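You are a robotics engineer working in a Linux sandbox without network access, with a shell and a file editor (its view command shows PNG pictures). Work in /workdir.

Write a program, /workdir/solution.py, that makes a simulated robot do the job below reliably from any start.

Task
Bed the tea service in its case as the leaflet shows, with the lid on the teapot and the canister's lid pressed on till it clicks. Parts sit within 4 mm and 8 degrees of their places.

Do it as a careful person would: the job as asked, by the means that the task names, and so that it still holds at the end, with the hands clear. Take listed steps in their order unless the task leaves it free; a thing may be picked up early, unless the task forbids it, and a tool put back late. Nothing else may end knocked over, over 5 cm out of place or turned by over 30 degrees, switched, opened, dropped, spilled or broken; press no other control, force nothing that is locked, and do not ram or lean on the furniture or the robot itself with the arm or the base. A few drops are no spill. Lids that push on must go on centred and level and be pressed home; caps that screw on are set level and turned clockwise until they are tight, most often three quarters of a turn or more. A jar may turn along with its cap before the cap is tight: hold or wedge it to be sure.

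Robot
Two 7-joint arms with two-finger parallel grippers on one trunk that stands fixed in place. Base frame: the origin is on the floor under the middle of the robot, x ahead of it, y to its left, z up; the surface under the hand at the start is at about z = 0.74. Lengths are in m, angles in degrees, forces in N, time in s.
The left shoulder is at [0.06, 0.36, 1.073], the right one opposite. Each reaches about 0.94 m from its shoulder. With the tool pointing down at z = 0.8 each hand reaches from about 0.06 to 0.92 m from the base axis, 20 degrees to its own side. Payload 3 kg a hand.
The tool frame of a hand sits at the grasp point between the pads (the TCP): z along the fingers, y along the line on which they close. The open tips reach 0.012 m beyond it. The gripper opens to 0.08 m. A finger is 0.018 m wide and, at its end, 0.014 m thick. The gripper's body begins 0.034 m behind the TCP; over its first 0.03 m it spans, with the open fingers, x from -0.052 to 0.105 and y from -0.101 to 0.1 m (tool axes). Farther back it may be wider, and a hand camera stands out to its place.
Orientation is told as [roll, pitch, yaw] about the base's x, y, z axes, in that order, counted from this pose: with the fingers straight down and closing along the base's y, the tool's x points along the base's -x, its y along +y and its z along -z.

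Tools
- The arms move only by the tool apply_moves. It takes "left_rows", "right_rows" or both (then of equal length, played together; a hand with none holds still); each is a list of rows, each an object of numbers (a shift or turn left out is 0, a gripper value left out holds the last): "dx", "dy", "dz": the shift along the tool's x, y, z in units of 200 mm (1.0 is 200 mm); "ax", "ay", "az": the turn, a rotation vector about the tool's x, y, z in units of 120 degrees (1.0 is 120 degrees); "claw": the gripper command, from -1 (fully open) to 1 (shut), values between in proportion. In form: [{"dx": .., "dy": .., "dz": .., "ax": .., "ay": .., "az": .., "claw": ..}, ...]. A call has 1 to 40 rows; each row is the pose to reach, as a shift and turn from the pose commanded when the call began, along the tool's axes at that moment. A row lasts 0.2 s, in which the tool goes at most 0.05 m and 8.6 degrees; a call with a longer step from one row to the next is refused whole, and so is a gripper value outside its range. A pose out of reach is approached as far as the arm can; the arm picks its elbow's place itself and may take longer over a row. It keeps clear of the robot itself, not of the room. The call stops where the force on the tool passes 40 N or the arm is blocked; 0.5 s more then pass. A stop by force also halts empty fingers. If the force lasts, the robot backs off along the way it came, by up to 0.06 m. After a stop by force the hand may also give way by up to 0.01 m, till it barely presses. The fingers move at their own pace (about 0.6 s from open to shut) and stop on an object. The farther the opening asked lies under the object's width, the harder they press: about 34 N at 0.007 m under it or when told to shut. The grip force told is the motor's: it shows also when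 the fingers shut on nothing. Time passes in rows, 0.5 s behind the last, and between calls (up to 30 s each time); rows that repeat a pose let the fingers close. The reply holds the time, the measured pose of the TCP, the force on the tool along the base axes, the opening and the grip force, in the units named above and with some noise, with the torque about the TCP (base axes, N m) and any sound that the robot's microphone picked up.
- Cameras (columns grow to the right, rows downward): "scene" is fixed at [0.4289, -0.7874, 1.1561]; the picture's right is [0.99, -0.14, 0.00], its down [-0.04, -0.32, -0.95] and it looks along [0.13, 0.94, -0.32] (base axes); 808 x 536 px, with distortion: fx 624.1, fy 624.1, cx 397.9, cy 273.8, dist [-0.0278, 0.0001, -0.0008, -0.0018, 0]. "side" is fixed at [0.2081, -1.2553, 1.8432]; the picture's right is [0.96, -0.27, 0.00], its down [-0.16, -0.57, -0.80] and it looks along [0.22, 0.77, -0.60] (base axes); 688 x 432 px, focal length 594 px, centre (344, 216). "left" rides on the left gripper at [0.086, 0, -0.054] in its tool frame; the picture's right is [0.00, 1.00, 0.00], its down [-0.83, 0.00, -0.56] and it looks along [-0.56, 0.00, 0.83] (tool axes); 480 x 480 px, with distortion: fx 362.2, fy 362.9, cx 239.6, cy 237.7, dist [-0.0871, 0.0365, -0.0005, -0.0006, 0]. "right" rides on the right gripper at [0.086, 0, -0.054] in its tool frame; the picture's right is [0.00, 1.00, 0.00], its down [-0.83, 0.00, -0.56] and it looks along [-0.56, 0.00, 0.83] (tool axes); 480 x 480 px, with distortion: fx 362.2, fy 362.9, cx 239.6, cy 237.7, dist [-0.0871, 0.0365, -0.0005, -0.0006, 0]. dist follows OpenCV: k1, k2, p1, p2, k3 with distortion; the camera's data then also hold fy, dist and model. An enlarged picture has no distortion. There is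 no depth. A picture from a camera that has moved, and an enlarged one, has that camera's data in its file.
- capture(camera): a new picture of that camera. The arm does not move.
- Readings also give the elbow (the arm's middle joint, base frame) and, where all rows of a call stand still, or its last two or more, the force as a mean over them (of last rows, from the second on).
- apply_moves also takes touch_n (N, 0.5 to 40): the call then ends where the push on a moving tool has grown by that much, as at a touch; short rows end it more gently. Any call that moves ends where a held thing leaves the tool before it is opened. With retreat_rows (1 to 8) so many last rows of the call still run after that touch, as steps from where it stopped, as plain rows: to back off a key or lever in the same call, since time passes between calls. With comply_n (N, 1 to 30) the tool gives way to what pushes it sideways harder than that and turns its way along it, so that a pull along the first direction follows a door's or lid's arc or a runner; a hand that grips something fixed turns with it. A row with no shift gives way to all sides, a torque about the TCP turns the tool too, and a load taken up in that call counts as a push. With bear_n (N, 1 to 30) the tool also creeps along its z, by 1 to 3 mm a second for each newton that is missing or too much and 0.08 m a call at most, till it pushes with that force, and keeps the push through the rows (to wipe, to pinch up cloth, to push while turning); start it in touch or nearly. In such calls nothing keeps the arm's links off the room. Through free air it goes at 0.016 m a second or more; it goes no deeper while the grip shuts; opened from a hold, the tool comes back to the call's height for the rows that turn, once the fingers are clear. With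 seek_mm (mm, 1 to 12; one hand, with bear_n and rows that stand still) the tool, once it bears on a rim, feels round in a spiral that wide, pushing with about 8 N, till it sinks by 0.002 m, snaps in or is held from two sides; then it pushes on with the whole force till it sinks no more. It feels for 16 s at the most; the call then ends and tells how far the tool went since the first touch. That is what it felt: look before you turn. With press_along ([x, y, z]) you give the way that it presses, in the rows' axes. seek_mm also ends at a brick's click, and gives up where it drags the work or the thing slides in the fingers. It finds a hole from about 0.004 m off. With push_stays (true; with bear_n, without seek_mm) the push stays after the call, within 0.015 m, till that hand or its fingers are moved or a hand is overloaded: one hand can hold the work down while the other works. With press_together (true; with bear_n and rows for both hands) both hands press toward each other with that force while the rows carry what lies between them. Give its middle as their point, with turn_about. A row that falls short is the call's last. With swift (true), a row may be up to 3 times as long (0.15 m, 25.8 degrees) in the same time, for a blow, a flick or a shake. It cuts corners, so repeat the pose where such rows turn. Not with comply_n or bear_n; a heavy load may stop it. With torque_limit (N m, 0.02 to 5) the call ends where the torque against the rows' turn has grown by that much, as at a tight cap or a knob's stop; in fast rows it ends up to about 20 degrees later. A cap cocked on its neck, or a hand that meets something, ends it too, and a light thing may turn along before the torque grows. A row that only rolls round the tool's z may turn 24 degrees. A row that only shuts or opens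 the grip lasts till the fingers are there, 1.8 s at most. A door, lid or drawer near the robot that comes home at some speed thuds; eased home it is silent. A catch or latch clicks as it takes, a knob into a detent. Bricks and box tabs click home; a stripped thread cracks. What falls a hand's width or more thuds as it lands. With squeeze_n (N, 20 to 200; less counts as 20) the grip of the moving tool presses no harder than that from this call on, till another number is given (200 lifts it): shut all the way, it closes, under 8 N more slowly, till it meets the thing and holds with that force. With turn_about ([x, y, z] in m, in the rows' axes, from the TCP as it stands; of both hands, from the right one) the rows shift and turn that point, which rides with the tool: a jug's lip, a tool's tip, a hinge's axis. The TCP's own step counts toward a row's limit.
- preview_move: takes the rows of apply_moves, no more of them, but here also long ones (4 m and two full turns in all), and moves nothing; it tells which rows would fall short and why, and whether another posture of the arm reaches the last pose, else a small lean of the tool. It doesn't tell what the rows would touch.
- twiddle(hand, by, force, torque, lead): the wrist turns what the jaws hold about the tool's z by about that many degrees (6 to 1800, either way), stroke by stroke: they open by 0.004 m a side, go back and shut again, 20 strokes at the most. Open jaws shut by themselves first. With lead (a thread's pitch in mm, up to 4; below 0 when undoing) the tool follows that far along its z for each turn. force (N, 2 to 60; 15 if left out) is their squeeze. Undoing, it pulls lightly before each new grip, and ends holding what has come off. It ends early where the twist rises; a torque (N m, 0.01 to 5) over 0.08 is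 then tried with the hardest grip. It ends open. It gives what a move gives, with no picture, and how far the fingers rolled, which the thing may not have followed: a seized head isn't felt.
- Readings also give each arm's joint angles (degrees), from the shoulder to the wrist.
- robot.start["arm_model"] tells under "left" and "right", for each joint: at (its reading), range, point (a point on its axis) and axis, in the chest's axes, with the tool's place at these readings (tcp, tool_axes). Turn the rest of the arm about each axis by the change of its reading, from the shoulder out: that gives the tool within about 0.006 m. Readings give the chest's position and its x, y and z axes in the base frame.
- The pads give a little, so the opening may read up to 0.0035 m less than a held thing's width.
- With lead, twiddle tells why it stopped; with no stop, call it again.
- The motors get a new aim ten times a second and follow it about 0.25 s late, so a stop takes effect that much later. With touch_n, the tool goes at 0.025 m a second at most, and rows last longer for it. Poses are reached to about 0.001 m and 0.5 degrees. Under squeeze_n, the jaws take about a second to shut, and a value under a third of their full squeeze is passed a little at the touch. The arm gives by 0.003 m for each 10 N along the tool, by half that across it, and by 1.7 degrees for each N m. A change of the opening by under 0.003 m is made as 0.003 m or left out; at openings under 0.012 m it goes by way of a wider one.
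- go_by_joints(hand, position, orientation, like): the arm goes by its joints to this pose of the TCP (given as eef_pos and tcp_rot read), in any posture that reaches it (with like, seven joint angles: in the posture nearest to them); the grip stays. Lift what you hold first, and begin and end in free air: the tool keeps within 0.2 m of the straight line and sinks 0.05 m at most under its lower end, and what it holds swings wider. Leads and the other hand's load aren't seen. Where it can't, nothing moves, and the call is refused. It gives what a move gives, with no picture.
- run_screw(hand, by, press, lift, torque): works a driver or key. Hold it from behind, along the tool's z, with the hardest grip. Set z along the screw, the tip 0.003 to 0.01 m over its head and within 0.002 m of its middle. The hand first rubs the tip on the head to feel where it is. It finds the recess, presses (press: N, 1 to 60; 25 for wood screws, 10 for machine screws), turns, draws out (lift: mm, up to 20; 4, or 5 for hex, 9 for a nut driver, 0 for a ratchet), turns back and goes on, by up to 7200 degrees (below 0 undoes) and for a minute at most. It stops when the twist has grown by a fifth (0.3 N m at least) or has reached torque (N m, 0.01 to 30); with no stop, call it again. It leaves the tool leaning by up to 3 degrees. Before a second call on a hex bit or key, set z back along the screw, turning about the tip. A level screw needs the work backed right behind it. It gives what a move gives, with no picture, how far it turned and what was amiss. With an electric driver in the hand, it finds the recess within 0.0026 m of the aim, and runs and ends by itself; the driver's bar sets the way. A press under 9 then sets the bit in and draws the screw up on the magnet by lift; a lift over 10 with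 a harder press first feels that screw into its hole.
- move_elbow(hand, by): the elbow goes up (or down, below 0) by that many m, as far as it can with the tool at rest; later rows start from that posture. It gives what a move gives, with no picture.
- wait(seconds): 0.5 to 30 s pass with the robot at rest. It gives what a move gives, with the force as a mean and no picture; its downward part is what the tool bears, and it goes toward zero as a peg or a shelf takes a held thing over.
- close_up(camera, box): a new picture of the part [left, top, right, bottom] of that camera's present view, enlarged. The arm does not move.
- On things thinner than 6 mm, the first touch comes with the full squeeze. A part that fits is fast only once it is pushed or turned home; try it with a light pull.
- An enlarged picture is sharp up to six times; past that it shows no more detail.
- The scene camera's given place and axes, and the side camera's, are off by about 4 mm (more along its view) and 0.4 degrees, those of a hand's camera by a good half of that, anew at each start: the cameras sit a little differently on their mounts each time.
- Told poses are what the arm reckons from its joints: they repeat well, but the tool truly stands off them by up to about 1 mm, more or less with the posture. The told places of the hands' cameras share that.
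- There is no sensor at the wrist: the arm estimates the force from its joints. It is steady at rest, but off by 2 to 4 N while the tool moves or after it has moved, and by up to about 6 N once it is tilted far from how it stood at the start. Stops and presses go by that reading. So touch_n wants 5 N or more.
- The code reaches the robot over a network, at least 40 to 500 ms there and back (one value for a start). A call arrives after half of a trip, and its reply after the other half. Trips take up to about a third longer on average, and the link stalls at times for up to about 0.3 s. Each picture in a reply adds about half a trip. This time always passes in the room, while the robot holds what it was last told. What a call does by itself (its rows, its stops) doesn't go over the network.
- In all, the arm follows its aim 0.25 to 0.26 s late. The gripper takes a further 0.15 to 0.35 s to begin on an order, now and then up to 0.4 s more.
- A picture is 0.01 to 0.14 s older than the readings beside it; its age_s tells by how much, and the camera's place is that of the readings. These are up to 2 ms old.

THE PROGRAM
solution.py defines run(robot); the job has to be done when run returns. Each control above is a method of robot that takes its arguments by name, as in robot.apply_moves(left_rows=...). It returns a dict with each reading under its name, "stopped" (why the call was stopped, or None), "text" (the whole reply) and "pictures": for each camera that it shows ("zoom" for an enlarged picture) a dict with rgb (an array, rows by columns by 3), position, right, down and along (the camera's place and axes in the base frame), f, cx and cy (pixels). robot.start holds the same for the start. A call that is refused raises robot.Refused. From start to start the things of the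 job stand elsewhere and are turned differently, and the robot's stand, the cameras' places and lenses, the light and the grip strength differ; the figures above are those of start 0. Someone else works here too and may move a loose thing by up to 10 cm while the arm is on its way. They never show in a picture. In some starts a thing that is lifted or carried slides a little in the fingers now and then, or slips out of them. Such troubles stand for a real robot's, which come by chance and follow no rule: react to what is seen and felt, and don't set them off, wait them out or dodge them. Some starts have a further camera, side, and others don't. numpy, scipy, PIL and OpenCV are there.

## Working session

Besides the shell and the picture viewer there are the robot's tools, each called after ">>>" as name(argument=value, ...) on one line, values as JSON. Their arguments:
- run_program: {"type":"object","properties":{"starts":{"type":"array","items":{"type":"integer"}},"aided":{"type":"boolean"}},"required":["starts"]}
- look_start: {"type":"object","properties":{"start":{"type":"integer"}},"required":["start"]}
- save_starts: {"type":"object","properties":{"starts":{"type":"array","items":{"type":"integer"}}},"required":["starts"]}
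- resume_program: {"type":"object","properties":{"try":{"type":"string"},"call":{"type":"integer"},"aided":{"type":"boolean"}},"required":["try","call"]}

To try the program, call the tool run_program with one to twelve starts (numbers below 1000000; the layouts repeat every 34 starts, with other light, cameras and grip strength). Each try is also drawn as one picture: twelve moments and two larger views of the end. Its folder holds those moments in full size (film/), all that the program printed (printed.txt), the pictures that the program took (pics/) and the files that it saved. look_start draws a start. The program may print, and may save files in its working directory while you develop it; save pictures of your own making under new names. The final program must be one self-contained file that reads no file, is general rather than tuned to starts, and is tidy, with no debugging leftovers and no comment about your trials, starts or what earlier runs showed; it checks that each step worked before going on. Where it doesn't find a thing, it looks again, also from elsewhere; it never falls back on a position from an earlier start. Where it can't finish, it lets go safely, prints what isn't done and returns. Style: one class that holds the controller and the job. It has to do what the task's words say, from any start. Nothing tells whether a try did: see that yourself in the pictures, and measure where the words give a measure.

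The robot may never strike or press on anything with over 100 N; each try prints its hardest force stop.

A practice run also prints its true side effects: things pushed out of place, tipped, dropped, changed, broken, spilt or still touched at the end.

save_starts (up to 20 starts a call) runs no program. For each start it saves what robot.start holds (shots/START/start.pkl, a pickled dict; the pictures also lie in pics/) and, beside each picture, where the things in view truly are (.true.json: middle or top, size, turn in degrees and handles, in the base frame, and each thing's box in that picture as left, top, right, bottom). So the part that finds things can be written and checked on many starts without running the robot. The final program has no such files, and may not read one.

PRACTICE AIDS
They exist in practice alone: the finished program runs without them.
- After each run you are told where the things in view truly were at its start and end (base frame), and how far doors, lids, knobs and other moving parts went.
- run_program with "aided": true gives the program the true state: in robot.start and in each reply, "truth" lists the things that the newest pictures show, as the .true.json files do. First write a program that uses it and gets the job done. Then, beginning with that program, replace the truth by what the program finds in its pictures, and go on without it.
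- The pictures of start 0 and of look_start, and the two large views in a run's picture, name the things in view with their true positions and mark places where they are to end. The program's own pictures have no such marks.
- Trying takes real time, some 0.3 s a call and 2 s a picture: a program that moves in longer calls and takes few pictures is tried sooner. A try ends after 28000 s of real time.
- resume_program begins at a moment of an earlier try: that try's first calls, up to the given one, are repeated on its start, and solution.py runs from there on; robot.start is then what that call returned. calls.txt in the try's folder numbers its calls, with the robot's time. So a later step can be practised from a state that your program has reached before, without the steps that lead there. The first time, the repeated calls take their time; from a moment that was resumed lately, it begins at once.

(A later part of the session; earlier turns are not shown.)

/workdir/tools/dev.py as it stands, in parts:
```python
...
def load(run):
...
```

```bash
cd /workdir && sed -n 1,300p src/50_job.py
```

```text
# ---------------------------------------------------------------- the job

CARRY = 85 * MM
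TOUCH = 7.0
LOOKOUTS = [("left", 0.5, 0.33), ("left", 0.8, 0.3), ("right", 0.8, -0.15), ("right", 0.5, -0.2),
            ("right", 0.45, 0.0), ("right", 0.75, -0.4), ("left", 0.75, 0.1), ("left", 0.7, 0.55),
            ("left", 0.4, 0.5), ("right", 0.4, -0.4)]


class TeaPacker:
    """Drives the two arms and beds the tea service with them.

    A LookupError means that something is not as it was thought to be; the step is then
    taken up again from what can be seen. A RuntimeError ends the job.
    """

    def __init__(self, robot):
        self.robot = robot
        self.reading = robot.start
        self.aim = {hand: self.tool(hand) for hand in SIDES}
        self.mount = {hand: np.eye(4) for hand in SIDES}
        self.wide = {hand: [robot.start["pictures"][hand]] for hand in SIDES}
        self.white = {}
        self.active = self.case = self.leaflet = self.held = self.last_seen = None
        self.case_known = self.clicked = False
        self.loose = []
        self.bedded = {}
        self.unconfirmed = set()

    # ------------------------------------------------------------ moving

    def tool(self, hand):
        axes = Rotation.from_euler("xyz", self.reading[hand + "_tcp_rot"], degrees=True)
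        return pose(self.reading[hand + "_eef_pos"], axes.as_matrix() @ DOWN)

    def opening(self, hand):
        return self.reading[hand + "_gripper_width"]

    def play(self, hand, path, opening=None, **limits):
        """Moves along these poses; False where the arm was stopped or fell short."""
        claw = {} if opening is None else {"claw": 1 - 2 * min(opening / OPEN, 1)}
        halted = False
        while path and not halted:
            start = self.aim[hand]
            count = 40 if all(angle_between(start, p) < 165 for p in path[:40]) else 20
            piece, path = path[:count], path[count:]
            rows = [{**as_row(inverse(start) @ p), **claw} for p in piece]
            self.reading = self.robot.apply_moves(**{hand + "_rows": rows}, **limits)
            self.clicked |= "snap" in self.reading["text"]
            halted = bool(self.reading["stopped"]) or "out of reach" in self.reading["text"]
            tool = self.tool(hand)
            miss = np.linalg.norm((tool - piece[-1])[:3, 3])
            if halted or "bear_n" in limits or (miss > 10 * MM and not limits):
                self.aim[hand] = tool
            else:
                self.aim[hand] = between(piece[-1], tool, 0.35 if miss < 2.5 * MM else 0)
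            self.check_grip()
        return not halted

    def check_grip(self):
        part = self.held
        if part and ("left the tool" in self.reading["text"]
                     or self.opening(part.hand) < 0.6 * part.kind.width):
            self.held = None
            self.lose(part, self.tool(part.hand), "slipped out of the fingers")

    def move(self, hand, goal, step=0.04, **limits):
        return self.play(hand, straight(self.aim[hand], goal, step), **limits)

    def set_fingers(self, hand, opening):
        return self.play(hand, [self.aim[hand]], opening)

    def open_fingers(self, hand, opening):
        """Opens the fingers, easing off a little each time that something stops them."""
        for _ in range(5):
            if self.set_fingers(hand, opening) and self.opening(hand) > opening - 3 * MM:
                return
            self.move(hand, shifted(self.aim[hand], 1.5 * MM * UP))
        raise RuntimeError(f"the {hand} fingers do not open")

    def lift(self, hand, height=CARRY):
        """Raises the hand till it and its load are this far over the table."""
        points = hand_points(self.opening(hand))
        if self.held and self.held.hand == hand:
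            points = np.vstack([points, *solids_of(self.held.kind, self.held.pose)])
        rise = TABLE + height - place(self.aim[hand], points)[:, 2].min()
        if rise > 2 * MM:
            self.move(hand, shifted(self.aim[hand], rise * UP), 0.025)

    def travel(self, hand, goal, opening=None):
        """Takes the other hand out of the way, and this one to a pose in free air."""
        for other in set(SIDES) - {hand}:
            self.park(other)
        self.active = hand
        for height in (CARRY, 2 * CARRY):
            self.lift(hand, height)
            self.swing_to(hand, goal, opening)
            if apart(self.aim[hand], goal) < 6 * MM and angle_between(self.aim[hand], goal) < 4:
                return
        raise LookupError(f"the {hand} hand did not get there")

    def swing_to(self, hand, goal, opening=None):
        """Swings the hand about its shoulder, drawing it in on the way if that is needed."""
        start, end = to_polar(hand, self.aim[hand]), to_polar(hand, goal)
        routes = []
        for limit in (1.0, 0.7, 0.55):
            near = [np.r_[min(values[0], limit), values[1:]] for values in (start, end)]
            stops = [start, *near, end]
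            path = [p for a, b in zip(stops, stops[1:]) for p in swing(hand, a, b, 0.04)]
            margin = min((min(self.leaflet_gap(place(p, hand_points(OPEN))) - 15 * MM,
                              0.714 - stretch(hand, p), 0) for p in path[1:-1]), default=0)
            routes.append((margin, path))
        self.play(hand, max(routes, key=lambda route: route[0])[1] + [goal], opening)

    def park(self, hand):
        rest = from_polar(hand, (0.42, 42 * SIDES[hand], 1.03, 0, 0, 0))
        if apart(self.aim[hand], rest) > 0.02:
            self.lift(hand, 0.12)
            self.swing_to(hand, rest)

    # ------------------------------------------------------------ looking

    def look(self, hand, wide=False):
        picture = self.robot.capture(camera=hand)["pictures"][hand]
        if wide:
            self.wide[hand].append(picture)
            self.white[hand] = table_colour(self.wide[hand])
        view = make_view(picture, self.white[hand], self.mount[hand])
        return without(view, fingers(self.tool(hand), self.opening(hand)))

    def viewpoints(self, hand, point, distance, pitches):
        """The tool's poses from which this hand can look down at a point, with their yaws."""
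        for yaw, pitch in itertools.product(range(0, 360, 15), pitches):
            tool = looking_at(point, distance, yaw, pitch)
            points = place(tool, hand_points(OPEN))
            if reaches(hand, tool) and self.leaflet_gap(points) > 0.03 and points[:, 0].max() < 0.95:
                yield yaw, tool

    def views_of(self, point, distance, yaws):
        """Looks down at a point along each of these yaws in turn, as nearly as a hand can."""
        options = [(hand, yaw, tool) for hand in SIDES
                   for yaw, tool in self.viewpoints(hand, point, distance, (10, -5, 25))]
        for wish in yaws if options else ():
            hand, _, tool = min(options, key=lambda option: abs(wrap(option[1] - wish))
                                + 40 * (option[0] != self.active))
            self.travel(hand, tool, OPEN)
            yield self.look(hand)

    def bedded_parts(self, but=None):
        return [Record(kind=SHAPES[STEPS[step][0]], pose=self.case @ at)
                for step, at in self.bedded.items() if step != but]

    def missing(self):
        """The names of the parts that are neither bedded nor known to lie somewhere."""
        names = [name for step, (name, _, _) in enumerate(STEPS) if step not in self.bedded]
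        for part in self.loose:
            names.remove(part.name)
        return names

    def forget(self, part):
        self.loose = [other for other in self.loose if other is not part]

    def lose(self, part, last_seen, why):
        self.forget(part)
        self.last_seen = np.r_[last_seen[:2, 3], TABLE]
        raise LookupError(f"the {part.name} {why}")

    def survey(self):
        """Looks over the table from above until everything is found."""
        views = []
        for hand, x, y in LOOKOUTS:
            self.travel(hand, looking_at((x, y, TABLE), 0.46, 0, 25 if x < 0.6 else 15), OPEN)
            views.append(self.look(hand, wide=True))
            if len(views) >= 4 and self.take_stock(views):
                break
        if self.case is None:
            raise RuntimeError("the case was not found")
        if not self.case_known:
            self.case_known = any([self.calibrate(hand) for hand in reversed(SIDES)])

    def take_stock(self, views):
        """Finds the case, the leaflet and the parts in these views; False if any is missing."""
        if not self.case_known:
            score, case = search(views, CASE, range(0, 360, 3))
            if score < 0.45:
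                return False
            self.case = case
        bare = [without(view, [place(self.case, CASE.solid)] + bodies(self.bedded_parts()))
                for view in views]
        score, leaflet = search(bare, LEAFLET, range(-135, -44, 3))
        if score > 0.25:
            self.leaflet = leaflet
        self.loose = []
        self.note_parts(views)
        return not self.missing()

    def look_again(self):
        """Looks from several sides round the place where a part was lost."""
        point, self.last_seen = self.last_seen, None
        bearing = to_polar(self.active, pose(point))[1]
        for view in self.views_of(point, 0.36, bearing + np.array([0, -70, 70])):
            self.note_parts([view])
            if not self.missing():
                return

    def note_parts(self, views):
        """Adds the missing parts that these views show to the loose ones."""
        masked = bodies(self.bedded_parts()) + [place(self.case, CASE.solid)]
        if self.leaflet is not None:
            masked.append(place(self.leaflet, LEAFLET.solid))
        names = set(self.missing())
        spotted = [part for view in views for part in spot_parts(without(view, masked), names)]
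        for part in sorted(spotted, key=lambda part: -part.score):
            free = all(apart(part.pose, other.pose) > 32 * MM for other in self.loose)
            if part.score > 0.42 and free and part.name in self.missing():
                self.loose.append(part)

    def calibrate(self, hand):
        """Measures the case from three sides, and so how the camera sits on the hand."""
        options = [tool for x in (-0.06, 0, 0.06) for distance in (0.23, 0.3) for _, tool in
                   self.viewpoints(hand, place(self.case, (x, 0, FOAM * MM)), distance, [0])]
        options.sort(key=lambda tool: to_polar(hand, tool)[3])
        sightings = []
        for share in (0.15, 0.5, 0.85) if options else ():
            self.travel(hand, options[int(share * len(options))], OPEN)
            view = without(self.look(hand), bodies(self.loose + self.bedded_parts()))
            found = fit(view, CASE, slide(view, CASE, self.case, 10 * MM)[1], (6, 6, 4, 0.5, 0.5, 3))
            if found.quality > 0.6:
                sightings.append((view, found))
        if not sightings:
            return False
        mount, case, miss = fit_mount(sightings, self.case)
        if miss < 2:
            self.mount[hand], self.case = mount, case
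        return miss < 2

    def follow_case(self, view):
        """Measures the case again, if enough of it shows."""
        view = without(view, bodies(self.bedded_parts() + self.loose))
        found = fit(view, CASE, self.case, (2, 2, 1, 0.1, 0.1, 0.5), 3 * MM)
        if found.quality < 0.6:
            guess = slide(view, CASE, self.case, 12 * MM)[1]
            found = best_fit([found, fit(view, CASE, guess, (4, 4, 1, 0.1, 0.1, 3))])
        if found.quality > 0.6:
            self.case = upright(*found.pose[:2, 3], TABLE, yaw_of(found.pose))
        elif found.share > 0.1:
            self.case_known = False
            raise LookupError("the case is not where it was")

    def read_heading(self, part):
        """Tells the teapot's spout from its handle, looking at it from the side."""
        sides = sorted((wrap(yaw_of(part.pose) + side) for side in (90, -90)), key=abs)
        for view in self.views_of(place(part.pose, 20 * MM * UP), 0.25, [*sides, sides[0] / 2]):
            found = fit_standing(view, part.kind, part.pose, 20 * MM, range(0, 180, 10))
            if likeness(view, part.kind, found) > 0.35 and found.lead > 0.25:
                part.pose = found.pose
                return
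        self.lose(part, part.pose, "is not where it was")

    def follow_part(self, hand, part, reach):
        """Measures a loose part again."""
        view = self.look(hand)
        found = fit_standing(view, part.kind, part.pose, reach)
        if likeness(view, part.kind, found) < 0.35:
            self.lose(part, part.pose, "is not where it was")
        part.pose = found.pose

    def follow_held(self):
        """Measures how the held part sits in the fingers, and gives the view past it."""
        part = self.held
        view, tool = self.look(part.hand), self.tool(part.hand)
        found = fit_held(view, part.kind, tool, part.pose)
        if found.quality > 0.5:
            part.pose = inverse(tool) @ found.pose
        else:
            self.set_fingers(part.hand, 0)
        return without(view, solids_of(part.kind, tool @ part.pose))

    def follow_bedded(self, view, step):
        """Measures a bedded part again; False unless it is seen to sit as it should."""
        kind, seat = SHAPES[STEPS[step][0]], self.seat(step)
        guess = upright(*seat[:3, 3], yaw_of(self.case @ self.bedded[step]))
        shown = Record(**{**vars(kind), "sunk": TABLE + FOAM * MM - seat[2, 3]})
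        found = fit(view, shown, guess, (1.5, 1.5, 1.5, 2, 2, 4 if kind.period else 0.01), 3 * MM)
        off = place(found.pose, kind.height / 2 * UP) - place(seat, kind.height / 2 * UP)
        askew = kind.period and abs(wrap(yaw_of(inverse(seat) @ found.pose), kind.period))
        sits = (found.quality > 0.5 and found.share > 0.4 and np.linalg.norm(off) < 3.5 * MM
                and max(tilt_of(found.pose), askew) < 6)
        if sits:
            self.bedded[step] = inverse(self.case) @ found.pose
        return sits

    # ------------------------------------------------------------ planning

    def leaflet_gap(self, points):
        if self.leaflet is None:
            return 1.0
        x, y, z = place(inverse(self.leaflet), points).T
```

```bash
cd /workdir && sed -n 300,600p src/50_job.py
```

```text
        x, y, z = place(inverse(self.leaflet), points).T
        return np.max([np.abs(x) - 0.21, z - 0.265, 0.5 * z - 0.866 * y], axis=0).min()

    def case_gap(self, points):
        x, y, z = place(inverse(self.case), points).T
        return np.max([np.abs(x) - 0.145, np.abs(y) - 0.09, z - WALL * MM], axis=0).min()

    def columns(self, but=None):
        """Upright cylinders (x, y, radius, top) that cover the parts."""
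        rows = [np.array([(0.0, 0.0, 0.0, 0.0)])]
        for part in self.loose + self.bedded_parts():
            if part is not but:
                x, y, radius, top = part.kind.columns.T
                middles = place(part.pose, np.c_[x, y, top])
                rows.append(np.c_[middles[:, :2], radius, middles[:, 2]])
        return np.vstack(rows)

    def cost(self, hand, tool, kind, opening, columns, in_case):
        """How awkward it is to hold a part with the tool here; infinite if it can't be done."""
        if not (reaches(hand, tool) and 0.225 < stretch(hand, shifted(tool, CARRY * UP)) < 0.711):
            return math.inf
        points = place(tool, hand_points(opening))
        gap = min(column_gap(points, columns), self.leaflet_gap(points) - 8 * MM,
                  1.0 if in_case else self.case_gap(points))
        if gap < 1.5 * MM or points[:, 2].min() < TABLE + 0.5 * MM:
            return math.inf
        eye, middle = place(tool, [EYE, (0, 0, kind.grip * 0.7)])
        in_sight = column_gap(np.linspace(eye, middle, 8)[:-2], columns)
        return (8 * MM / gap + 2 * (in_sight < 0) + 30 * max(points[:, 0].max() - 0.97, 0)
                + (to_polar(hand, tool)[3] / 150) ** 2 + 40 * max(stretch(hand, tool) - 0.69, 0))

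    def seat(self, step):
        """Where the foot of a step's part belongs."""
        _, spot, host = STEPS[step]
        x, y, z = np.array(spot) * MM
        if host:
            x, y = self.bedded[step - 1][:2, 3]
        return self.case @ upright(x, y, z)

    def best_turn(self, hand, kind, grip, spot, yaws, columns, in_case):
        """The cost and the yaw at which a part held in this grip is best set down at a spot."""
        opening = kind.width + (7 if in_case else 18) * MM
        return min((self.cost(hand, spot @ upright(0, 0, 0, yaw) @ grip, kind, opening, columns,
                              in_case), yaw) for yaw in yaws)

    def seat_turn(self, hand, kind, grip, step):
        columns = self.columns()
        seat = self.seat(step)
        columns = columns[np.linalg.norm(columns[:, :2] - seat[:2, 3], axis=1) > 10 * MM]
        return self.best_turn(hand, kind, grip, seat, range(0, 360, kind.period or 15), columns, True)

    def pick_options(self, part, upright_only=False):
        columns, kind = self.columns(but=part), part.kind
        options = [Record(hand=hand, grip=grip, lean=lean, cost=lean / 8 + self.cost(
            hand, part.pose @ grip, kind, kind.width + 18 * MM, columns, False))
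            for grip, lean in grips_of(kind) if not (upright_only and lean) for hand in SIDES]
        return sorted((o for o in options if o.cost < math.inf), key=lambda o: o.cost)

    def direct_plan(self, part, step):
        """The best upright grip that takes a part straight to its seat, or None."""
        plans, choices = [], self.pick_options(part, True)
        for hand in SIDES:
            options = [o for o in choices if o.hand == hand]
            for option in options if part.kind.period else options[:1]:
                cost, _ = self.seat_turn(hand, part.kind, option.grip, step)
                plans.append(Record(hand=hand, grip=option.grip, cost=option.cost + cost, spot=None))
        return min((p for p in plans if p.cost < math.inf), key=lambda p: p.cost, default=None)

    def free_spot(self, hand, part, grip, step):
        """A place on the table that this grip reaches and from which the part goes to its seat."""
        columns, kind = self.columns(but=part), part.kind
        spots = []
        for x, y in itertools.product(np.arange(0.3, 0.76, 0.03), np.arange(-0.42, 0.52, 0.03)):
            foot = np.array([(x, y, TABLE)])
            room = min(column_gap(foot, columns), self.case_gap(foot), self.leaflet_gap(foot))
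            if room > 45 * MM + np.abs(kind.columns[:, :2]).max():
                spot = upright(x, y, TABLE)
                spots.append((apart(spot, part.pose) + apart(spot, self.seat(step))
                              - 4 * min(room, 0.11), spot))
        for _, spot in sorted(spots, key=lambda pair: pair[0]):
            turns = sorted((self.best_turn(hand, kind, grip, spot, [yaw], columns, False)
                            for yaw in range(0, 360, 30)))
            for cost, yaw in turns[:4 if kind.period else 1]:
                moved = Record(kind=kind, pose=spot @ upright(0, 0, 0, yaw))
                if cost < 3 and self.direct_plan(moved, step):
                    return moved.pose
        return None

    def plan(self, part, step):
        """Which hand takes the part how, and where it is set down first if it has to be."""
        plan = self.direct_plan(part, step)
        if plan:
            return plan
        for option in self.pick_options(part)[:6]:
            spot = self.free_spot(option.hand, part, option.grip, step)
            if spot is not None:
                return Record(hand=option.hand, grip=option.grip, cost=option.cost + 10, spot=spot)
        return None

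    # ------------------------------------------------------------ handling

    def pick(self, part, hand, grip):
        """Grips a part and lifts it."""
        kind, planned = part.kind, part.pose
        self.travel(hand, shifted(planned @ grip, CARRY * UP), kind.width + 18 * MM)
        self.follow_part(hand, part, 20 * MM)
        if apart(part.pose, planned) > 12 * MM or angle_between(part.pose, planned) > 12:
            raise LookupError(f"the {part.name} has shifted")
        self.move(hand, shifted(part.pose @ grip, (CARRY - 10 * MM) * UP))
        for _ in range(3):
            goal = part.pose @ grip
            if not self.move(hand, goal, 4.5 * MM, touch_n=TOUCH):
                self.lose(part, part.pose, "is in the fingers' way")
            self.follow_part(hand, part, 5 * MM)
            if apart(part.pose @ grip, goal) < 2 * MM:
                break
        if not self.set_fingers(hand, 0) or abs(self.opening(hand) - kind.width) > 5 * MM:
            self.open_fingers(hand, kind.width + 18 * MM)
            self.lose(part, part.pose, "is not between the fingers")
        self.forget(part)
        inside = inverse(self.tool(hand)) @ part.pose
        off_middle = place(inside, (kind.grip - 7 * MM) * UP)[1]
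        self.held = Record(name=part.name, kind=kind, hand=hand, home=part.pose,
                           pose=shifted(inside, (0, -off_middle, 0)))
        self.lift(hand)
        self.follow_held()

    def tool_for(self, at, height=0.0):
        """The tool's pose that holds the part this high over a pose."""
        return shifted(at, height * UP) @ inverse(self.held.pose)

    def let_go(self, room):
        """Opens the fingers by so much more than the part's width, and draws them off it."""
        part, self.held = self.held, None
        self.open_fingers(part.hand, part.kind.width + room)
        self.lift(part.hand, CARRY + 10 * MM)

    def set_down(self, spot):
        """Stands the held part on the table."""
        part, hand = self.held, self.held.hand
        self.travel(hand, self.tool_for(spot, CARRY))
        self.follow_held()
        if self.move(hand, self.tool_for(spot, 8 * MM), 4.5 * MM, touch_n=TOUCH):
            self.move(hand, self.tool_for(spot, -MM), 2 * MM, touch_n=TOUCH)
        self.loose.append(Record(name=part.name, kind=part.kind, pose=spot))
        self.let_go(18 * MM)

    def insert(self, step):
        """Lowers the held part into its seat, and lets go once it is all the way down."""
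        part, hand, host = self.held, self.held.hand, STEPS[step][2]
        _, yaw = self.seat_turn(hand, part.kind, inverse(part.pose), step)
        floor = self.seat(step)[2, 3]
        mouth = self.seat(step - 1)[2, 3] + SHAPES[host].height if host else TABLE + FOAM * MM
        near = mouth - floor + 8 * MM

        def above(height, x=0, y=0):
            return self.tool_for(self.seat(step) @ upright(x * MM, y * MM, 0, yaw), height)

        def measure():
            view = self.follow_held()
            self.follow_case(view)
            if host:
                self.follow_bedded(view, step - 1)

        self.travel(hand, above(TABLE + CARRY - floor))
        measure()
        for aside in ((0, 0), (0, 0), (0, 0), (1.3, 0), (-1.3, 0), (0, 1.3), (0, -1.3)):
            before = above(near)
            self.move(hand, before, 4.5 * MM, touch_n=TOUCH)
            measure()
            if np.linalg.norm((above(near) - before)[:3, 3]) > 2 * MM:
                continue
            tips = place(above(0), hand_points(part.kind.width))[:, 2].min()
            lowest = max(-1.5 * MM, TABLE + (FOAM + 1.3) * MM - tips)
            self.move(hand, above(near - 4 * MM, *aside))
            self.move(hand, above(lowest, *aside), 2 * MM, touch_n=TOUCH)
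            if self.tool(hand)[2, 3] - above(max(lowest, 0))[2, 3] < (4.5 if host else 3.5) * MM:
                self.bedded[step] = inverse(self.case) @ self.tool(hand) @ part.pose
                self.let_go(7 * MM)
                return
            self.lift(hand, floor + near - TABLE)
        raise LookupError(f"the {part.name} does not go in")

    def press_lid(self, hand, step):
        """Presses the middle of the canister's lid with the shut fingers till it is home."""
        top = place(self.seat(step), (SHAPES["canister lid"].height + TIP) * UP)
        tool = tool_at(top, yaw_of(self.aim[hand][:3, :3] @ DOWN))
        self.set_fingers(hand, 0)
        for _ in range(2):
            self.move(hand, shifted(tool, 8 * MM * UP), 0.02)
            self.move(hand, shifted(tool, -2 * MM * UP), 2 * MM, touch_n=TOUCH)
            self.play(hand, [self.aim[hand]] * 12, bear_n=28)
            if not self.clicked:
                self.move(hand, shifted(tool, -25 * MM * UP), 1.2 * MM, touch_n=35)
            self.move(hand, shifted(tool, 8 * MM * UP), 0.02)
            if self.clicked:
                break
        self.lift(hand, CARRY + 10 * MM)
        self.open_fingers(hand, 50 * MM)

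    def confirm(self, step, view):
        """Checks that a part sits in its seat; one that is found elsewhere is loose again."""
        point = self.seat(step)[:3, 3]
        for view in itertools.chain([view], self.views_of(point, 0.25, (0, -80, 80))):
            self.follow_case(view)
            if self.follow_bedded(view, step):
                self.unconfirmed.discard(step)
                return
        believed, self.last_seen = self.bedded.pop(step), point
        self.look_again()
        if STEPS[step][0] in self.missing():
            self.bedded[step] = believed
            self.unconfirmed.add(step)

    # ------------------------------------------------------------ the whole job

    def advance(self, step):
        """Takes a step's part once: to its seat, or to where a hand can take it there."""
        name = STEPS[step][0]
        parts = [part for part in self.loose if part.name == name]
        if name == "teapot":
            self.read_heading(parts[0])
        plans = [pair for pair in ((self.plan(part, step), part) for part in parts) if pair[0]]
        if not plans:
            self.lose(parts[0], parts[0].pose, "can't be taken where it was seen")
        plan, part = min(plans, key=lambda pair: pair[0].cost)
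        self.pick(part, plan.hand, plan.grip)
        if plan.spot is not None:
            self.set_down(plan.spot)
            return
        self.clicked &= name != "canister lid"
        self.insert(step)
        if name == "canister lid":
            self.press_lid(plan.hand, step)
        self.confirm(step, self.look(plan.hand))

    def work_on(self, step):
        """Does whatever comes next toward a step, from the state that things are in."""
        if self.held:
            self.set_down(self.held.home)
        elif self.case_known and self.last_seen is not None:
            self.look_again()
        elif self.case_known and any(part.name == STEPS[step][0] for part in self.loose):
            self.advance(step)
        else:
            self.survey()

    def finish(self):
        """Sets down what is held, draws the hands back and tells what is not done."""
        try:
            if self.held:
                self.set_down(self.held.home)
            for hand in SIDES:
                self.park(hand)
        except (LookupError, RuntimeError, self.robot.Refused) as trouble:
            print("Stopped:", trouble)
        for step, (name, _, _) in enumerate(STEPS):
            if step not in self.bedded:
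                print(f"Not done: the {name} is not in its place.")
            elif step in self.unconfirmed:
                print(f"Not confirmed: the {name} went in but was not seen to sit right.")
            elif name == "canister lid" and not self.clicked:
                print("Not done: the canister's lid did not click.")

    def run(self):
        try:
            for step, (_, _, host) in enumerate(STEPS):
                for _ in range(14):
                    if step in self.bedded or (host and step - 1 not in self.bedded):
                        break
                    try:
                        self.work_on(step)
                    except LookupError as trouble:
                        print("Trying again:", trouble)
        except (RuntimeError, self.robot.Refused) as trouble:
            print("Stopped:", trouble)
        self.finish()


def run(robot):
    TeaPacker(robot).run()
```

```bash
cd /workdir && cat tools/hook.py tools/build.sh tools/dev.py tools/show.py tools/odd.py; ls; ls runs | tail -30
```

```text
# ======== development hook
import pickle, time, traceback
LOG = []
_view_no = [0]
def _fmt(m): return f"{np.round(m[:3,3]*1000,1).tolist()} y{yaw_of(m):.1f} t{tilt_of(m):.1f}"
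def _kname(kind):
    return next((n for n, k in SHAPES.items() if k.edges is kind.edges), 'case')
def _wrap(name, show):
    old = getattr(TeaPacker, name)
    def new(self, *a, **k):
        LOG.append(('enter', name, [x for x in a if isinstance(x, (str, int, float))]))
        r = old(self, *a, **k)
        try: t = show(self, r, *a, **k)
        except Exception as e: t = 'LOGERR ' + repr(e)
        if t is not None: print(f"{self.reading['t']:.0f} {name}: {t}")
        return r
    setattr(TeaPacker, name, new)
_TN = {'teapot': 'clay teapot', 'teapot lid': 'clay teapot lid', 'pitcher': 'celadon pitcher', 'canister': 'sealed tea canister', 'canister lid': 'tea canister lid', 'scoop': 'bamboo scoop', 'white cup': 'tasting cup', 'green cup': 'tasting cup', 'case': 'tea service case'}
_truth = [[]]
def _err(kind, at):
    T = [t for t in _truth[0] if t['name'] == _TN[_kname(kind)]]
    if not T: return ''
    c = place(at, [0, 0, T[0]['size'][2] / 2]); t = min(T, key=lambda t: np.linalg.norm(c - t['centre']))
    return f" ERR{np.round((c - t['centre'])*1000,1).tolist()} tt{t['tilt']}" + (f" dy{wrap(yaw_of(at)-t['yaw']):.0f}" if kind.period else '')
_fit = fit
_fits = []
def fit(view, kind, guess, spread, *a, **k):
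    r = _fit(view, kind, guess, spread, *a, **k)
    _fits.append((kind, r, guess))
    LOG.append(('fit', getattr(view, 'no', -1), _kname(kind), guess, r.pose, r.quality, tuple(spread)))
    return r
def _last(n=1):
    k, r, g = max(_fits[-n:], key=lambda f: f[1].quality)
    return f"{_kname(k)} q{r.quality:.2f} sh{r.share:.2f} d{np.round((r.pose-g)[:3,3]*1000,1).tolist()} t{tilt_of(r.pose):.1f}" + _err(k, r.pose)
def _look(self, hand, wide=False, _old=TeaPacker.look):
    cap = self.robot.capture
    class Tap:
        def __getattr__(s, n): return getattr(rob, n)
        def capture(s, **k):
            r = cap(**k); box.append(r); return r
    rob, box = self.robot, []
    self.robot = Tap()
    try: v = _old(self, hand, wide)
    finally: self.robot = rob
    _truth[0] = box[0].get('truth', [])
    v.no = _view_no[0]; _view_no[0] += 1
    p = dict(box[0]['pictures'][hand]); p['rgb'] = cv2.imencode('.png', p['rgb'])[1]
    LOG.append(('look', v.no, hand, p, self.white[hand], self.mount[hand], self.tool(hand), self.opening(hand), _truth[0], self.reading['t']))
    return v
TeaPacker.look = _look
def _play(self, r, hand, path, opening=None, **k):
    R = self.reading
    extra = [l for l in R['text'].split('\n') if l and not l.startswith(('left_', 'right_', 'chest', 't:', 'left joints', 'right joints', 'stopped: None'))]
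    LOG.append(('play', hand, path[-1] if path else None, self.tool(hand), k, {x: y for x, y in R.items() if x not in ('pictures', 'arm_model')}))
    if not r or 'bear_n' in k or any('heard' in l for l in extra):
        return f"{hand} ok={r} miss{np.round((self.tool(hand)-path[-1])[:3,3]*1000,1).tolist()} F{R[hand+'_wrist_force']} w{self.opening(hand)} {k} {' '.join(extra)[:260]}"
_wrap('play', _play)
_wrap('take_stock', lambda s, r, v: f"{r} views{len(v)} case {s.case is not None and _fmt(s.case)} leaflet {s.leaflet is not None and _fmt(s.leaflet)} " + ' '.join(f"{p.name}:{p.score:.2f}" for p in s.loose) + f" missing {s.missing()}")
_wrap('calibrate', lambda s, r, h: f"{h} {np.round(s.mount[h][:3,3]*1000,1).tolist()} {np.round(Rotation.from_matrix(s.mount[h][:3,:3]).as_rotvec(degrees=True),2).tolist()} case {_fmt(s.case)} q{[round(f[1].quality,2) for f in _fits[-3:]]}")
_wrap('follow_part', lambda s, r, h, p, *a: f"#{_view_no[0]-1} True " + _last(1))
_wrap('read_heading', lambda s, r, p: f"#{_view_no[0]-1} limbs {[round(f[1].limbs,2) for f in _fits[-2:]]}" + _err(p.kind, p.pose))
_fit_held = fit_held
_held = [None]
def fit_held(view, kind, tool, inside):
    n = len(LOG); r = _fit_held(view, kind, tool, inside); del LOG[n:]
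    LOG.append(('fit', getattr(view, 'no', -1), _kname(kind), tool @ inside, r.pose, r.quality, 'held'))
    _held[0] = (r, tool, inside); return r
def _true_in(kind, tool):
    T = [t for t in _truth[0] if t['name'] == _TN[_kname(kind)]]
    if not T: return ''
    t = min(T, key=lambda t: np.linalg.norm(tool[:3, 3] - t['centre']))
    return f" TRUEIN{np.round(place(inverse(tool), t['centre'])*1000).tolist()}"
_wrap('follow_held', lambda s, r: f"#{_view_no[0]-1} {_held[0][0].quality > .5} {s.held.name} q{_held[0][0].quality:.2f} t{tilt_of(_held[0][0].pose):.1f} chg{np.round((inverse(_held[0][1]) @ _held[0][0].pose - _held[0][2])[:3,3]*1000,1).tolist()}{_err(s.held.kind, s.tool(s.held.hand) @ s.held.pose)}{_true_in(s.held.kind, s.tool(s.held.hand))} w{s.opening(s.held.hand)}")
_wrap('follow_case', lambda s, r, *a: f"#{_view_no[0]-1} {_fits[-1][1].quality > .6} " + _last())
_wrap('follow_bedded', lambda s, r, v, step: f"#{_view_no[0]-1} {r} " + _last())
_wrap('plan', lambda s, r, p, step: f"== step {step} {p.name} at {_fmt(p.pose)} -> " + (f"{r.hand} cost {r.cost:.1f} polar {np.round(to_polar(r.hand, p.pose @ r.grip),2).tolist()} spot {r.spot is not None and _fmt(r.spot)}" if r else 'None'))
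_wrap('look_again', lambda s, r: f"#{_view_no[0]-1} missing {s.missing()} last {s.loose and hasattr(s.loose[-1], 'score') and (s.loose[-1].name, round(s.loose[-1].score, 2), _fmt(s.loose[-1].pose), _err(s.loose[-1].kind, s.loose[-1].pose))}")
_work = TeaPacker.work_on
def _work_on(self, step):
    try: _work(self, step)
    except (KeyError, IndexError): traceback.print_exc(file=__import__('sys').stdout); raise
    except LookupError: print(f"{self.reading['t']:.0f} #{_view_no[0]-1} SETBACK {_fits and _last()} | {self.reading['stopped']}"); raise
TeaPacker.work_on = _work_on
def run(robot):
    job = TeaPacker(robot)
    import io, contextlib
    out = io.StringIO()
    try:
        with contextlib.redirect_stdout(out):
            try: job.run()
            except Exception: traceback.print_exc(file=out)
    finally:
        open('log.txt', 'w').write(out.getvalue())
        pickle.dump(LOG, open('log.pkl', 'wb'))
        print('\n'.join(l[:200] for l in out.getvalue().split('\n') if any(k in l for k in ('Stopped', 'Error', 'Trying', 'Not '))))
#!/bin/bash
cd /workdir; cat src/*.py > solution.py; if [ "$1" = dev ]; then cat tools/hook.py >> solution.py; fi; python -c "import solution" && wc -l solution.py
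import glob,pickle,sys,numpy as np,cv2
sys.path.insert(0,'/workdir/tools')
exec(''.join(open(f).read() for f in sorted(glob.glob('/workdir/src/*.py'))))
def overlay(view,items,crop=None,k=3,size=None):
    im=np.clip(view.rgb*(150/np.median(view.rgb)),0,255).astype(np.uint8); im[view.hidden>0]//=2
    im=cv2.resize(im,None,fx=k,fy=k,interpolation=cv2.INTER_CUBIC); allp=[]
    for kind,at in items:
        e=edges_in_view(view,kind,at)
        if not len(e.points): continue
        sc=scale_at(view,place(at,kind.grip*UP)); fine=max(.5*MM*sc,1); o,s=seek_edges(view,e,2*fine); allp.append(e.pixels)
        for p,oo,ss in zip(e.pixels,o,s):
            c=(0,255,0) if abs(oo)<fine and ss>.04 else (255,255,0) if abs(oo)<fine and ss>.02 else (255,0,255)
            cv2.circle(im,tuple(int(round(v)) for v in (p+.5)*k-.5),max(1,k//2),c,-1)
    if crop and allp:
        P=np.vstack(allp); c=(P.min(0)+P.max(0))/2; w=min(239,np.ptp(P,axis=0).max()*.5*crop); c=np.clip(c,w,480-w)
        a=((c-w)*k).astype(int); b=((c+w)*k).astype(int); im=im[a[1]:b[1],a[0]:b[0]]
    if size: im=cv2.resize(im,(size,size),interpolation=cv2.INTER_AREA)
    return np.ascontiguousarray(im)
def label(im,t):
    for i,l in enumerate(t.split('\n')): cv2.putText(im,l,(3,14+14*i),0,.45,(0,0,0),3); cv2.putText(im,l,(3,14+14*i),0,.45,(255,255,255),1)
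    return im
def sheet(tiles,cols,name='/workdir/view/m.png'):
    tiles=list(tiles)
    while len(tiles)%cols: tiles.append(np.zeros_like(tiles[0]))
    cv2.imwrite(name,np.vstack([np.hstack(tiles[i:i+cols]) for i in range(0,len(tiles),cols)])[...,::-1])
def R0pose(last,h): return pose(last[h+'_eef_pos'],Rotation.from_euler('xyz',last[h+'_tcp_rot'],degrees=True).as_matrix()@np.diag([-1.,1,-1]))
def fingers_dev(T,w):
    out=[]
    for s in(-1,1):
        y=w/2/MM
        out+=[place(T,block((-9.5,9.5),(s*(y-.5),s*(y+15)),(-9,12.5))),place(T,np.vstack([block((-10,10),(s*(y+6),s*(y+15)),(-6,)),block((-11,11),(s*(y+11),s*(y+28)),(-30,-45))]))]
    return out
def load(run):
    d=glob.glob(f'/workdir/runs/{run:03d}_*')[0] if isinstance(run,int) else run
    L=pickle.load(open(d+'/log.pkl','rb')); looks={}; 
    for e in L:
        if e[0]=='look':
            _,no,hand,p,white,mount,tool,w,truth,t=e
            looks[no]=Record(no=no,hand=hand,p=p,white=white,mount=mount,tool=tool,w=w,truth=truth,t=t,fits=[],ctx=ctx)
        elif e[0]=='fit' and e[1] in looks: looks[e[1]].fits.append(Record(name=e[2],guess=e[3],pose=e[4],q=e[5],spread=e[6]))
        elif e[0]=='enter' and e[1]!='play': ctx=e[1]
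        elif not looks: ctx=''
    return L,looks
def view_of(k):
    p=dict(k.p); p['rgb']=cv2.imdecode(p['rgb'],1)
    return without(make_view(p,k.white,k.mount),fingers(k.tool,k.w))
def KIND(n): return CASE if n=='case' else SHAPES[n]
def tile(view,kind,at,text='',size=450,crop=1.25,more=()):
    P=project(view,np.vstack(solids_of(kind,at))); c=(P.min(0)+P.max(0))/2; w=min(300,np.ptp(P,axis=0).max()*.5*crop)
    k=size/(2*w); M=np.array([[k,0,size/2-k*c[0]],[0,k,size/2-k*c[1]]])
    rgb=view.rgb*(135/np.median(view.rgb)); rgb[view.hidden>0]*=.6
    im=cv2.warpAffine(np.clip(rgb,0,255).astype(np.uint8),M,(size,size),flags=cv2.INTER_CUBIC)
    for kind,at in [(kind,at),*more]:
      e=edges_in_view(view,kind,at)
      if len(e.points):
        fine=max(.5*MM*scale_at(view,place(at,kind.grip*UP)),1); o,s=seek_edges(view,e,2*fine)
        for p,oo,ss in zip(e.pixels,o,s):
            col=(0,255,0) if abs(oo)<fine and ss>.04 else (255,255,0) if abs(oo)<fine and ss>.02 else (255,0,255)
            cv2.circle(im,tuple(int(round(v*16)) for v in M@np.r_[p,1]),24,col,-1,cv2.LINE_AA,4)
    return label(im,text)
from dev import *
tiles=[]; cache={}
for a in sys.argv[1:]:
    if a.startswith('@'):
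        r,s=a[1:].split(','); L,K=load(f'/workdir/runs/{int(r):03d}_start{s}'); tag=s; continue
    no,_,name=a.partition(':'); k=K[int(no)]; v=view_of(k)
    F=[f for f in k.fits if (f.name.startswith(name) if name else f.name!='case')]
    if not F or name=='raw':
        tiles.append(label(cv2.resize(cv2.imdecode(k.p['rgb'],1),(400,400)),f's{tag} #{no}')); continue
    f=max([g for g in F if g.name==F[0].name],key=lambda f:f.q)
    tiles.append(tile(v,KIND(f.name),f.pose,f's{tag} #{no} {f.name} q{f.q:.2f}',size=400))
sheet(tiles,4)
import re,sys,glob
for d in sorted(glob.glob(f'/workdir/runs/{int(sys.argv[1]):03d}_*')):
    if len(sys.argv)>2 and d.split('start')[1] not in sys.argv[2:]: continue
    out=[]; step=''; snap=False; views=None
    for l in open(d+'/log.txt'):
        l=re.sub(r'; the commanded pose.*|: the force on the tool changed by as much as was asked| \(\w+ hand\)','',l.rstrip())
        snap|='snap' in l
        if ' plan:' in l: step=re.search(r'step \d',l).group(0)
        odd=any(k in l for k in('SETBACK','Error','Stopped','Trace','thud','-> None','Trying','Not ','look_again','take_stock: False')) or re.search(r'#\d+ False',l)
        m=re.findall(r'ERR(\[.*?\])',l)
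        if m:
            e=eval(m[-1]); odd=odd or max(map(abs,e[:2]))>2.9 or abs(e[2])>2.4
        m=re.search(r'miss(\[.*?\])',l)
        if m and 'bear_n' not in l and 'snap' not in l: odd=odd or abs(eval(m.group(1))[2])>4.2 or 'touch_n' not in l or 'left the' in l
        if odd: out.append(step[5:]+'|'+l[:190])
    if not snap: out.append('NO SNAP')
    if out: print('##',d.split('/')[-1]); print('\n'.join(out[:14]))
pics
runs
shots
solution.py
src
start0
tools
view
008_start0
009_start0
010_start1
010_start3
010_start6
010_start7
011_start11
011_start14
011_start16
011_start17
011_start2
011_start21
011_start26
011_start28
011_start29
011_start4
011_start5
011_start7
012_start10
012_start12
012_start13
012_start15
012_start18
012_start19
012_start20
012_start21
012_start22
012_start28
012_start8
012_start9
```

```bash
cd /workdir && grep -n -B12 -A6 "slipped" runs/012_start10/log.txt | cut -c1-260 | head -50; ls runs/012_start10; grep -l slipped runs/*/log.txt; sed -n 1,3p runs/012_start10/calls.txt
```

```text
82-259 follow_part: #51 True green cup q0.88 sh1.00 d[-0.1, 0.3, 0.0] t0.0 ERR[0.2, -0.1, -0.5] tt0
83-263 follow_held: #52 True green cup q0.80 t0.3 chg[-1.2, 0.1, 0.1] ERR[0.7, 0.1, 0.1] tt0 TRUEIN[-1.0, 1.0, 17.0] w0.0415
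84-267 follow_held: #53 True green cup q0.77 t0.1 chg[0.4, -0.2, -0.2] ERR[0.1, 0.3, 0.3] tt0 TRUEIN[-1.0, -0.0, 17.0] w0.0415
85-267 follow_case: #53 True case q1.00 sh0.22 d[0.2, -0.4, 0.3] t0.0 ERR[0.4, -0.4, 0.8] tt0 dy0
86-270 follow_held: #54 True green cup q0.83 t0.1 chg[0.4, -0.0, 0.0] ERR[0.1, -0.8, -0.2] tt0 TRUEIN[-2.0, 0.0, 17.0] w0.0415
87-270 follow_case: #54 True case q0.98 sh0.17 d[-0.0, -0.1, 0.2] t0.0 ERR[0.4, -0.5, 0.7] tt0 dy0
88-277 follow_case: #55 True case q1.00 sh0.13 d[0.2, 0.4, 0.4] t0.0 ERR[0.6, -0.1, 0.9] tt0 dy0
89-277 follow_bedded: #55 True green cup q0.96 sh1.00 d[0.7, 0.1, -0.1] t0.2 ERR[0.9, -0.3, -0.6] tt0
90-277 plan: == step 7 green cup at [693.5, -125.1, 740.0] y0.0 t0.0 -> right cost 0.9 polar [0.68, 20.35, 0.77, 9.65, 0.0, 0.0] spot False
91-280 follow_part: #56 True green cup q0.97 sh1.00 d[-0.4, 0.1, 0.0] t0.0 ERR[0.7, -1.0, -0.5] tt0
92-285 follow_part: #57 True green cup q0.86 sh1.00 d[-0.0, -0.1, 0.0] t0.0 ERR[0.0, -0.9, -0.5] tt0
93-289 #57 SETBACK green cup q0.86 sh1.00 d[-0.0, -0.1, 0.0] t0.0 ERR[0.0, -0.9, -0.5] tt0 | stopped in row 4 (right hand): the held thing left the tool; the commanded pose is now the measured one
94:Trying again: the green cup slipped out of the fingers
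95-298 look_again: #60 missing ['green cup'] last ('white cup', np.float64(0.97), '[643.4, 276.2, 740.0] y0.0 t0.0', '')
96-319 take_stock: False views4 case [614.6, 77.9, 740.0] y-88.5 t0.0 leaflet [862.0, 62.0, 740.0] y-96.0 t0.0 white cup:0.99 scoop:0.98 missing ['green cup']
97-324 take_stock: False views5 case [614.6, 77.9, 740.0] y-88.5 t0.0 leaflet [862.0, 62.0, 740.0] y-96.0 t0.0 white cup:0.99 scoop:0.98 missing ['green cup']
98-329 take_stock: False views6 case [614.6, 77.9, 740.0] y-88.5 t0.0 leaflet [862.0, 62.0, 740.0] y-96.0 t0.0 white cup:0.99 scoop:0.98 missing ['green cup']
99-340 take_stock: False views7 case [614.6, 77.9, 740.0] y-88.5 t0.0 leaflet [862.0, 62.0, 740.0] y-96.0 t0.0 white cup:0.99 scoop:0.98 missing ['green cup']
100-346 take_stock: False views8 case [614.6, 77.9, 740.0] y-88.5 t0.0 leaflet [862.0, 62.0, 740.0] y-96.0 t0.0 white cup:0.99 scoop:0.98 missing ['green cup']
calls.txt
film
film.png
log.pkl
log.txt
pics
printed.txt
solution.py
runs/012_start10/log.txt
1 3.2 s apply_moves
2 4.9 s apply_moves
3 5.0 s capture
```

```bash
cd /workdir && cat tools/t_held3.py; cat tools/slides.py; python - <<'E'
import pickle
s=pickle.load(open('shots/0/start.pkl','rb')) if __import__('os').path.exists('shots/0/start.pkl') else None
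print(s.keys()); 
import json
print(json.dumps(s['arm_model'],default=lambda o:o.tolist())[:3000])
E
```

```text
from t_held import *
np.set_printoptions(precision=1,suppress=True,linewidth=200)
rng=np.random.default_rng(0); R={}; tiles=[]
for d,k in held_looks(sys.argv[1:]):
    f=k.fits[0]; kind=KIND(f.name); v=view_of(k); axes=k.tool[:3,:3]
    if f.name=='case': continue
    t0=time.time(); r=fit_held(v,kind,k.tool,inverse(k.tool)@f.guess); dt=time.time()-t0
    e=terr(k,f.name,r.pose)
    if e is None: continue
    if np.abs(e).max()>2.3 or r.quality<.55 or tilt_of(r.pose)>3: print(d,k.no,f.name,round(r.quality,2),axes.T@e,'tilt',round(tilt_of(r.pose),1))
    for i in range(3):
        ch=np.array([rng.uniform(-2,2),0,-rng.uniform(2,10),0,rng.uniform(-15,15)*(i>0),0])
        g=nudged(r.pose,ch,axes,place(k.tool,4*MM*UP)); r2=fit_held(v,kind,k.tool,inverse(k.tool)@g)
        R.setdefault(f.name,[]).append([np.linalg.norm((r2.pose-r.pose)[:2,3])*1000,abs(r2.pose-r.pose)[2,3]*1000,abs(tilt_of(inverse(r.pose)@r2.pose)),r2.quality-r.quality,dt])
for n,a in R.items():
    a=np.array(a); print(f'{n:13}',len(a),'xy',np.percentile(a[:,0],[50,80,95]),'z',np.percentile(a[:,1],[50,80,95]),'tilt',np.percentile(a[:,2],[50,80,95]),'dt',a[:,4].mean().round(2))
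import re,sys,glob,numpy as np
for d in sorted(sum((glob.glob(f'/workdir/runs/{int(a):03d}_*') for a in sys.argv[1:]),[])):
    seq=[]; 
    def flush():
        if len(seq)>1:
            a=np.array([s[1] for s in seq])
            if np.ptp(a,axis=0).max()>2.5 or max(s[2] for s in seq)>3: print(d.split('/')[-1],name,' '.join(f'#{s[0]}{[int(v) for v in s[1]]}t{s[2]}e{s[3]}q{s[4]}' for s in seq))
        seq.clear()
    for l in open(d+'/log.txt'):
        if ' plan:' in l: flush()
        m=re.search(r'follow_held: #(\d+) \w+ ([a-z ]+) q([\d.]+).*ERR(\[.*?\]) tt(\d+).*TRUEIN(\[.*?\])',l)
        if m: name=m.group(2); seq.append((m.group(1),eval(m.group(6)),int(m.group(5)),round(float(np.linalg.norm(eval(m.group(4)))),1),m.group(3)))
    flush()
dict_keys(['stopped', 'text', 't', 'left_eef_pos', 'left_tcp_rot', 'left_wrist_force', 'left_moment', 'left_gripper_width', 'left_gripper_force', 'left_joint angles', 'left_elbow', 'right_eef_pos', 'right_tcp_rot', 'right_wrist_force', 'right_moment', 'right_gripper_width', 'right_gripper_force', 'right_joint angles', 'right_elbow', 'chest position', 'chest axes', 'pictures', 'arm_model'])
{"left": {"at": [4.03, -29.75, 3.57, 151.21, 2.06, 58.48, 6.11], "range": [[-164.0, 164.0], [-99.0, 99.0], [-164.0, 164.0], [6.0, 174.0], [-164.0, 164.0], [-33.0, 179.0], [-209.0, 119.0]], "point": [[0.06, 0.36, 0.0], [0.06, 0.36, 0.0], [-0.0964, 0.371, 0.2743], [-0.0255, 0.3609, 0.3152], [0.3427, 0.3189, 0.1849], [0.3427, 0.3189, 0.1849], [0.4302, 0.3096, 0.078]], "axis": [[0.0, 0.0, -1.0], [0.0703, 0.9975, 0.0], [0.495, -0.0349, -0.8682], [0.1241, 0.9918, 0.0309], [-0.848, 0.0898, 0.5223], [0.1055, 0.9944, 0.0002], [-0.0005, -0.0002, 1.0]], "slides": [false, false, false, false, false, false, false], "tcp": [0.4303, 0.3096, -0.022], "tool_axes":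 [[-1.0, -0.001, -0.0005], [-0.001, 1.0, 0.0002], [0.0005, 0.0002, -1.0]]}, "right": {"at": [18.89, 14.25, 5.85, 98.38, -1.56, 67.42, 25.15], "range": [[-164.0, 164.0], [-99.0, 99.0], [-164.0, 164.0], [6.0, 174.0], [-164.0, 164.0], [-33.0, 179.0], [-209.0, 119.0]], "point": [[0.06, -0.36, 0.0], [0.06, -0.36, 0.0], [0.1336, -0.3348, 0.3063], [0.2061, -0.3011, 0.2861], [0.5567, -0.1389, 0.215], [0.5567, -0.1389, 0.215], [0.6364, -0.1015, 0.108]], "axis": [[0.0, 0.0, 1.0], [-0.3237, 0.9462, 0.0], [0.2329, 0.0797, 0.9692], [-0.4155, 0.9092, 0.0251], [0.8359, 0.3926, -0.3835], [-0.4251, 0.9051, 0.0], [0.0005, 0.0002, -1.0]], "slides": [false, false, false, false, false, false, false], "tcp": [0.6365, -0.1015, 0.008], "tool_axes": [[-1.0, -0.0001, -0.0005], [-0.0001, 1.0, 0.0002], [0.0005, 0.0002, -1.0]]}}
```

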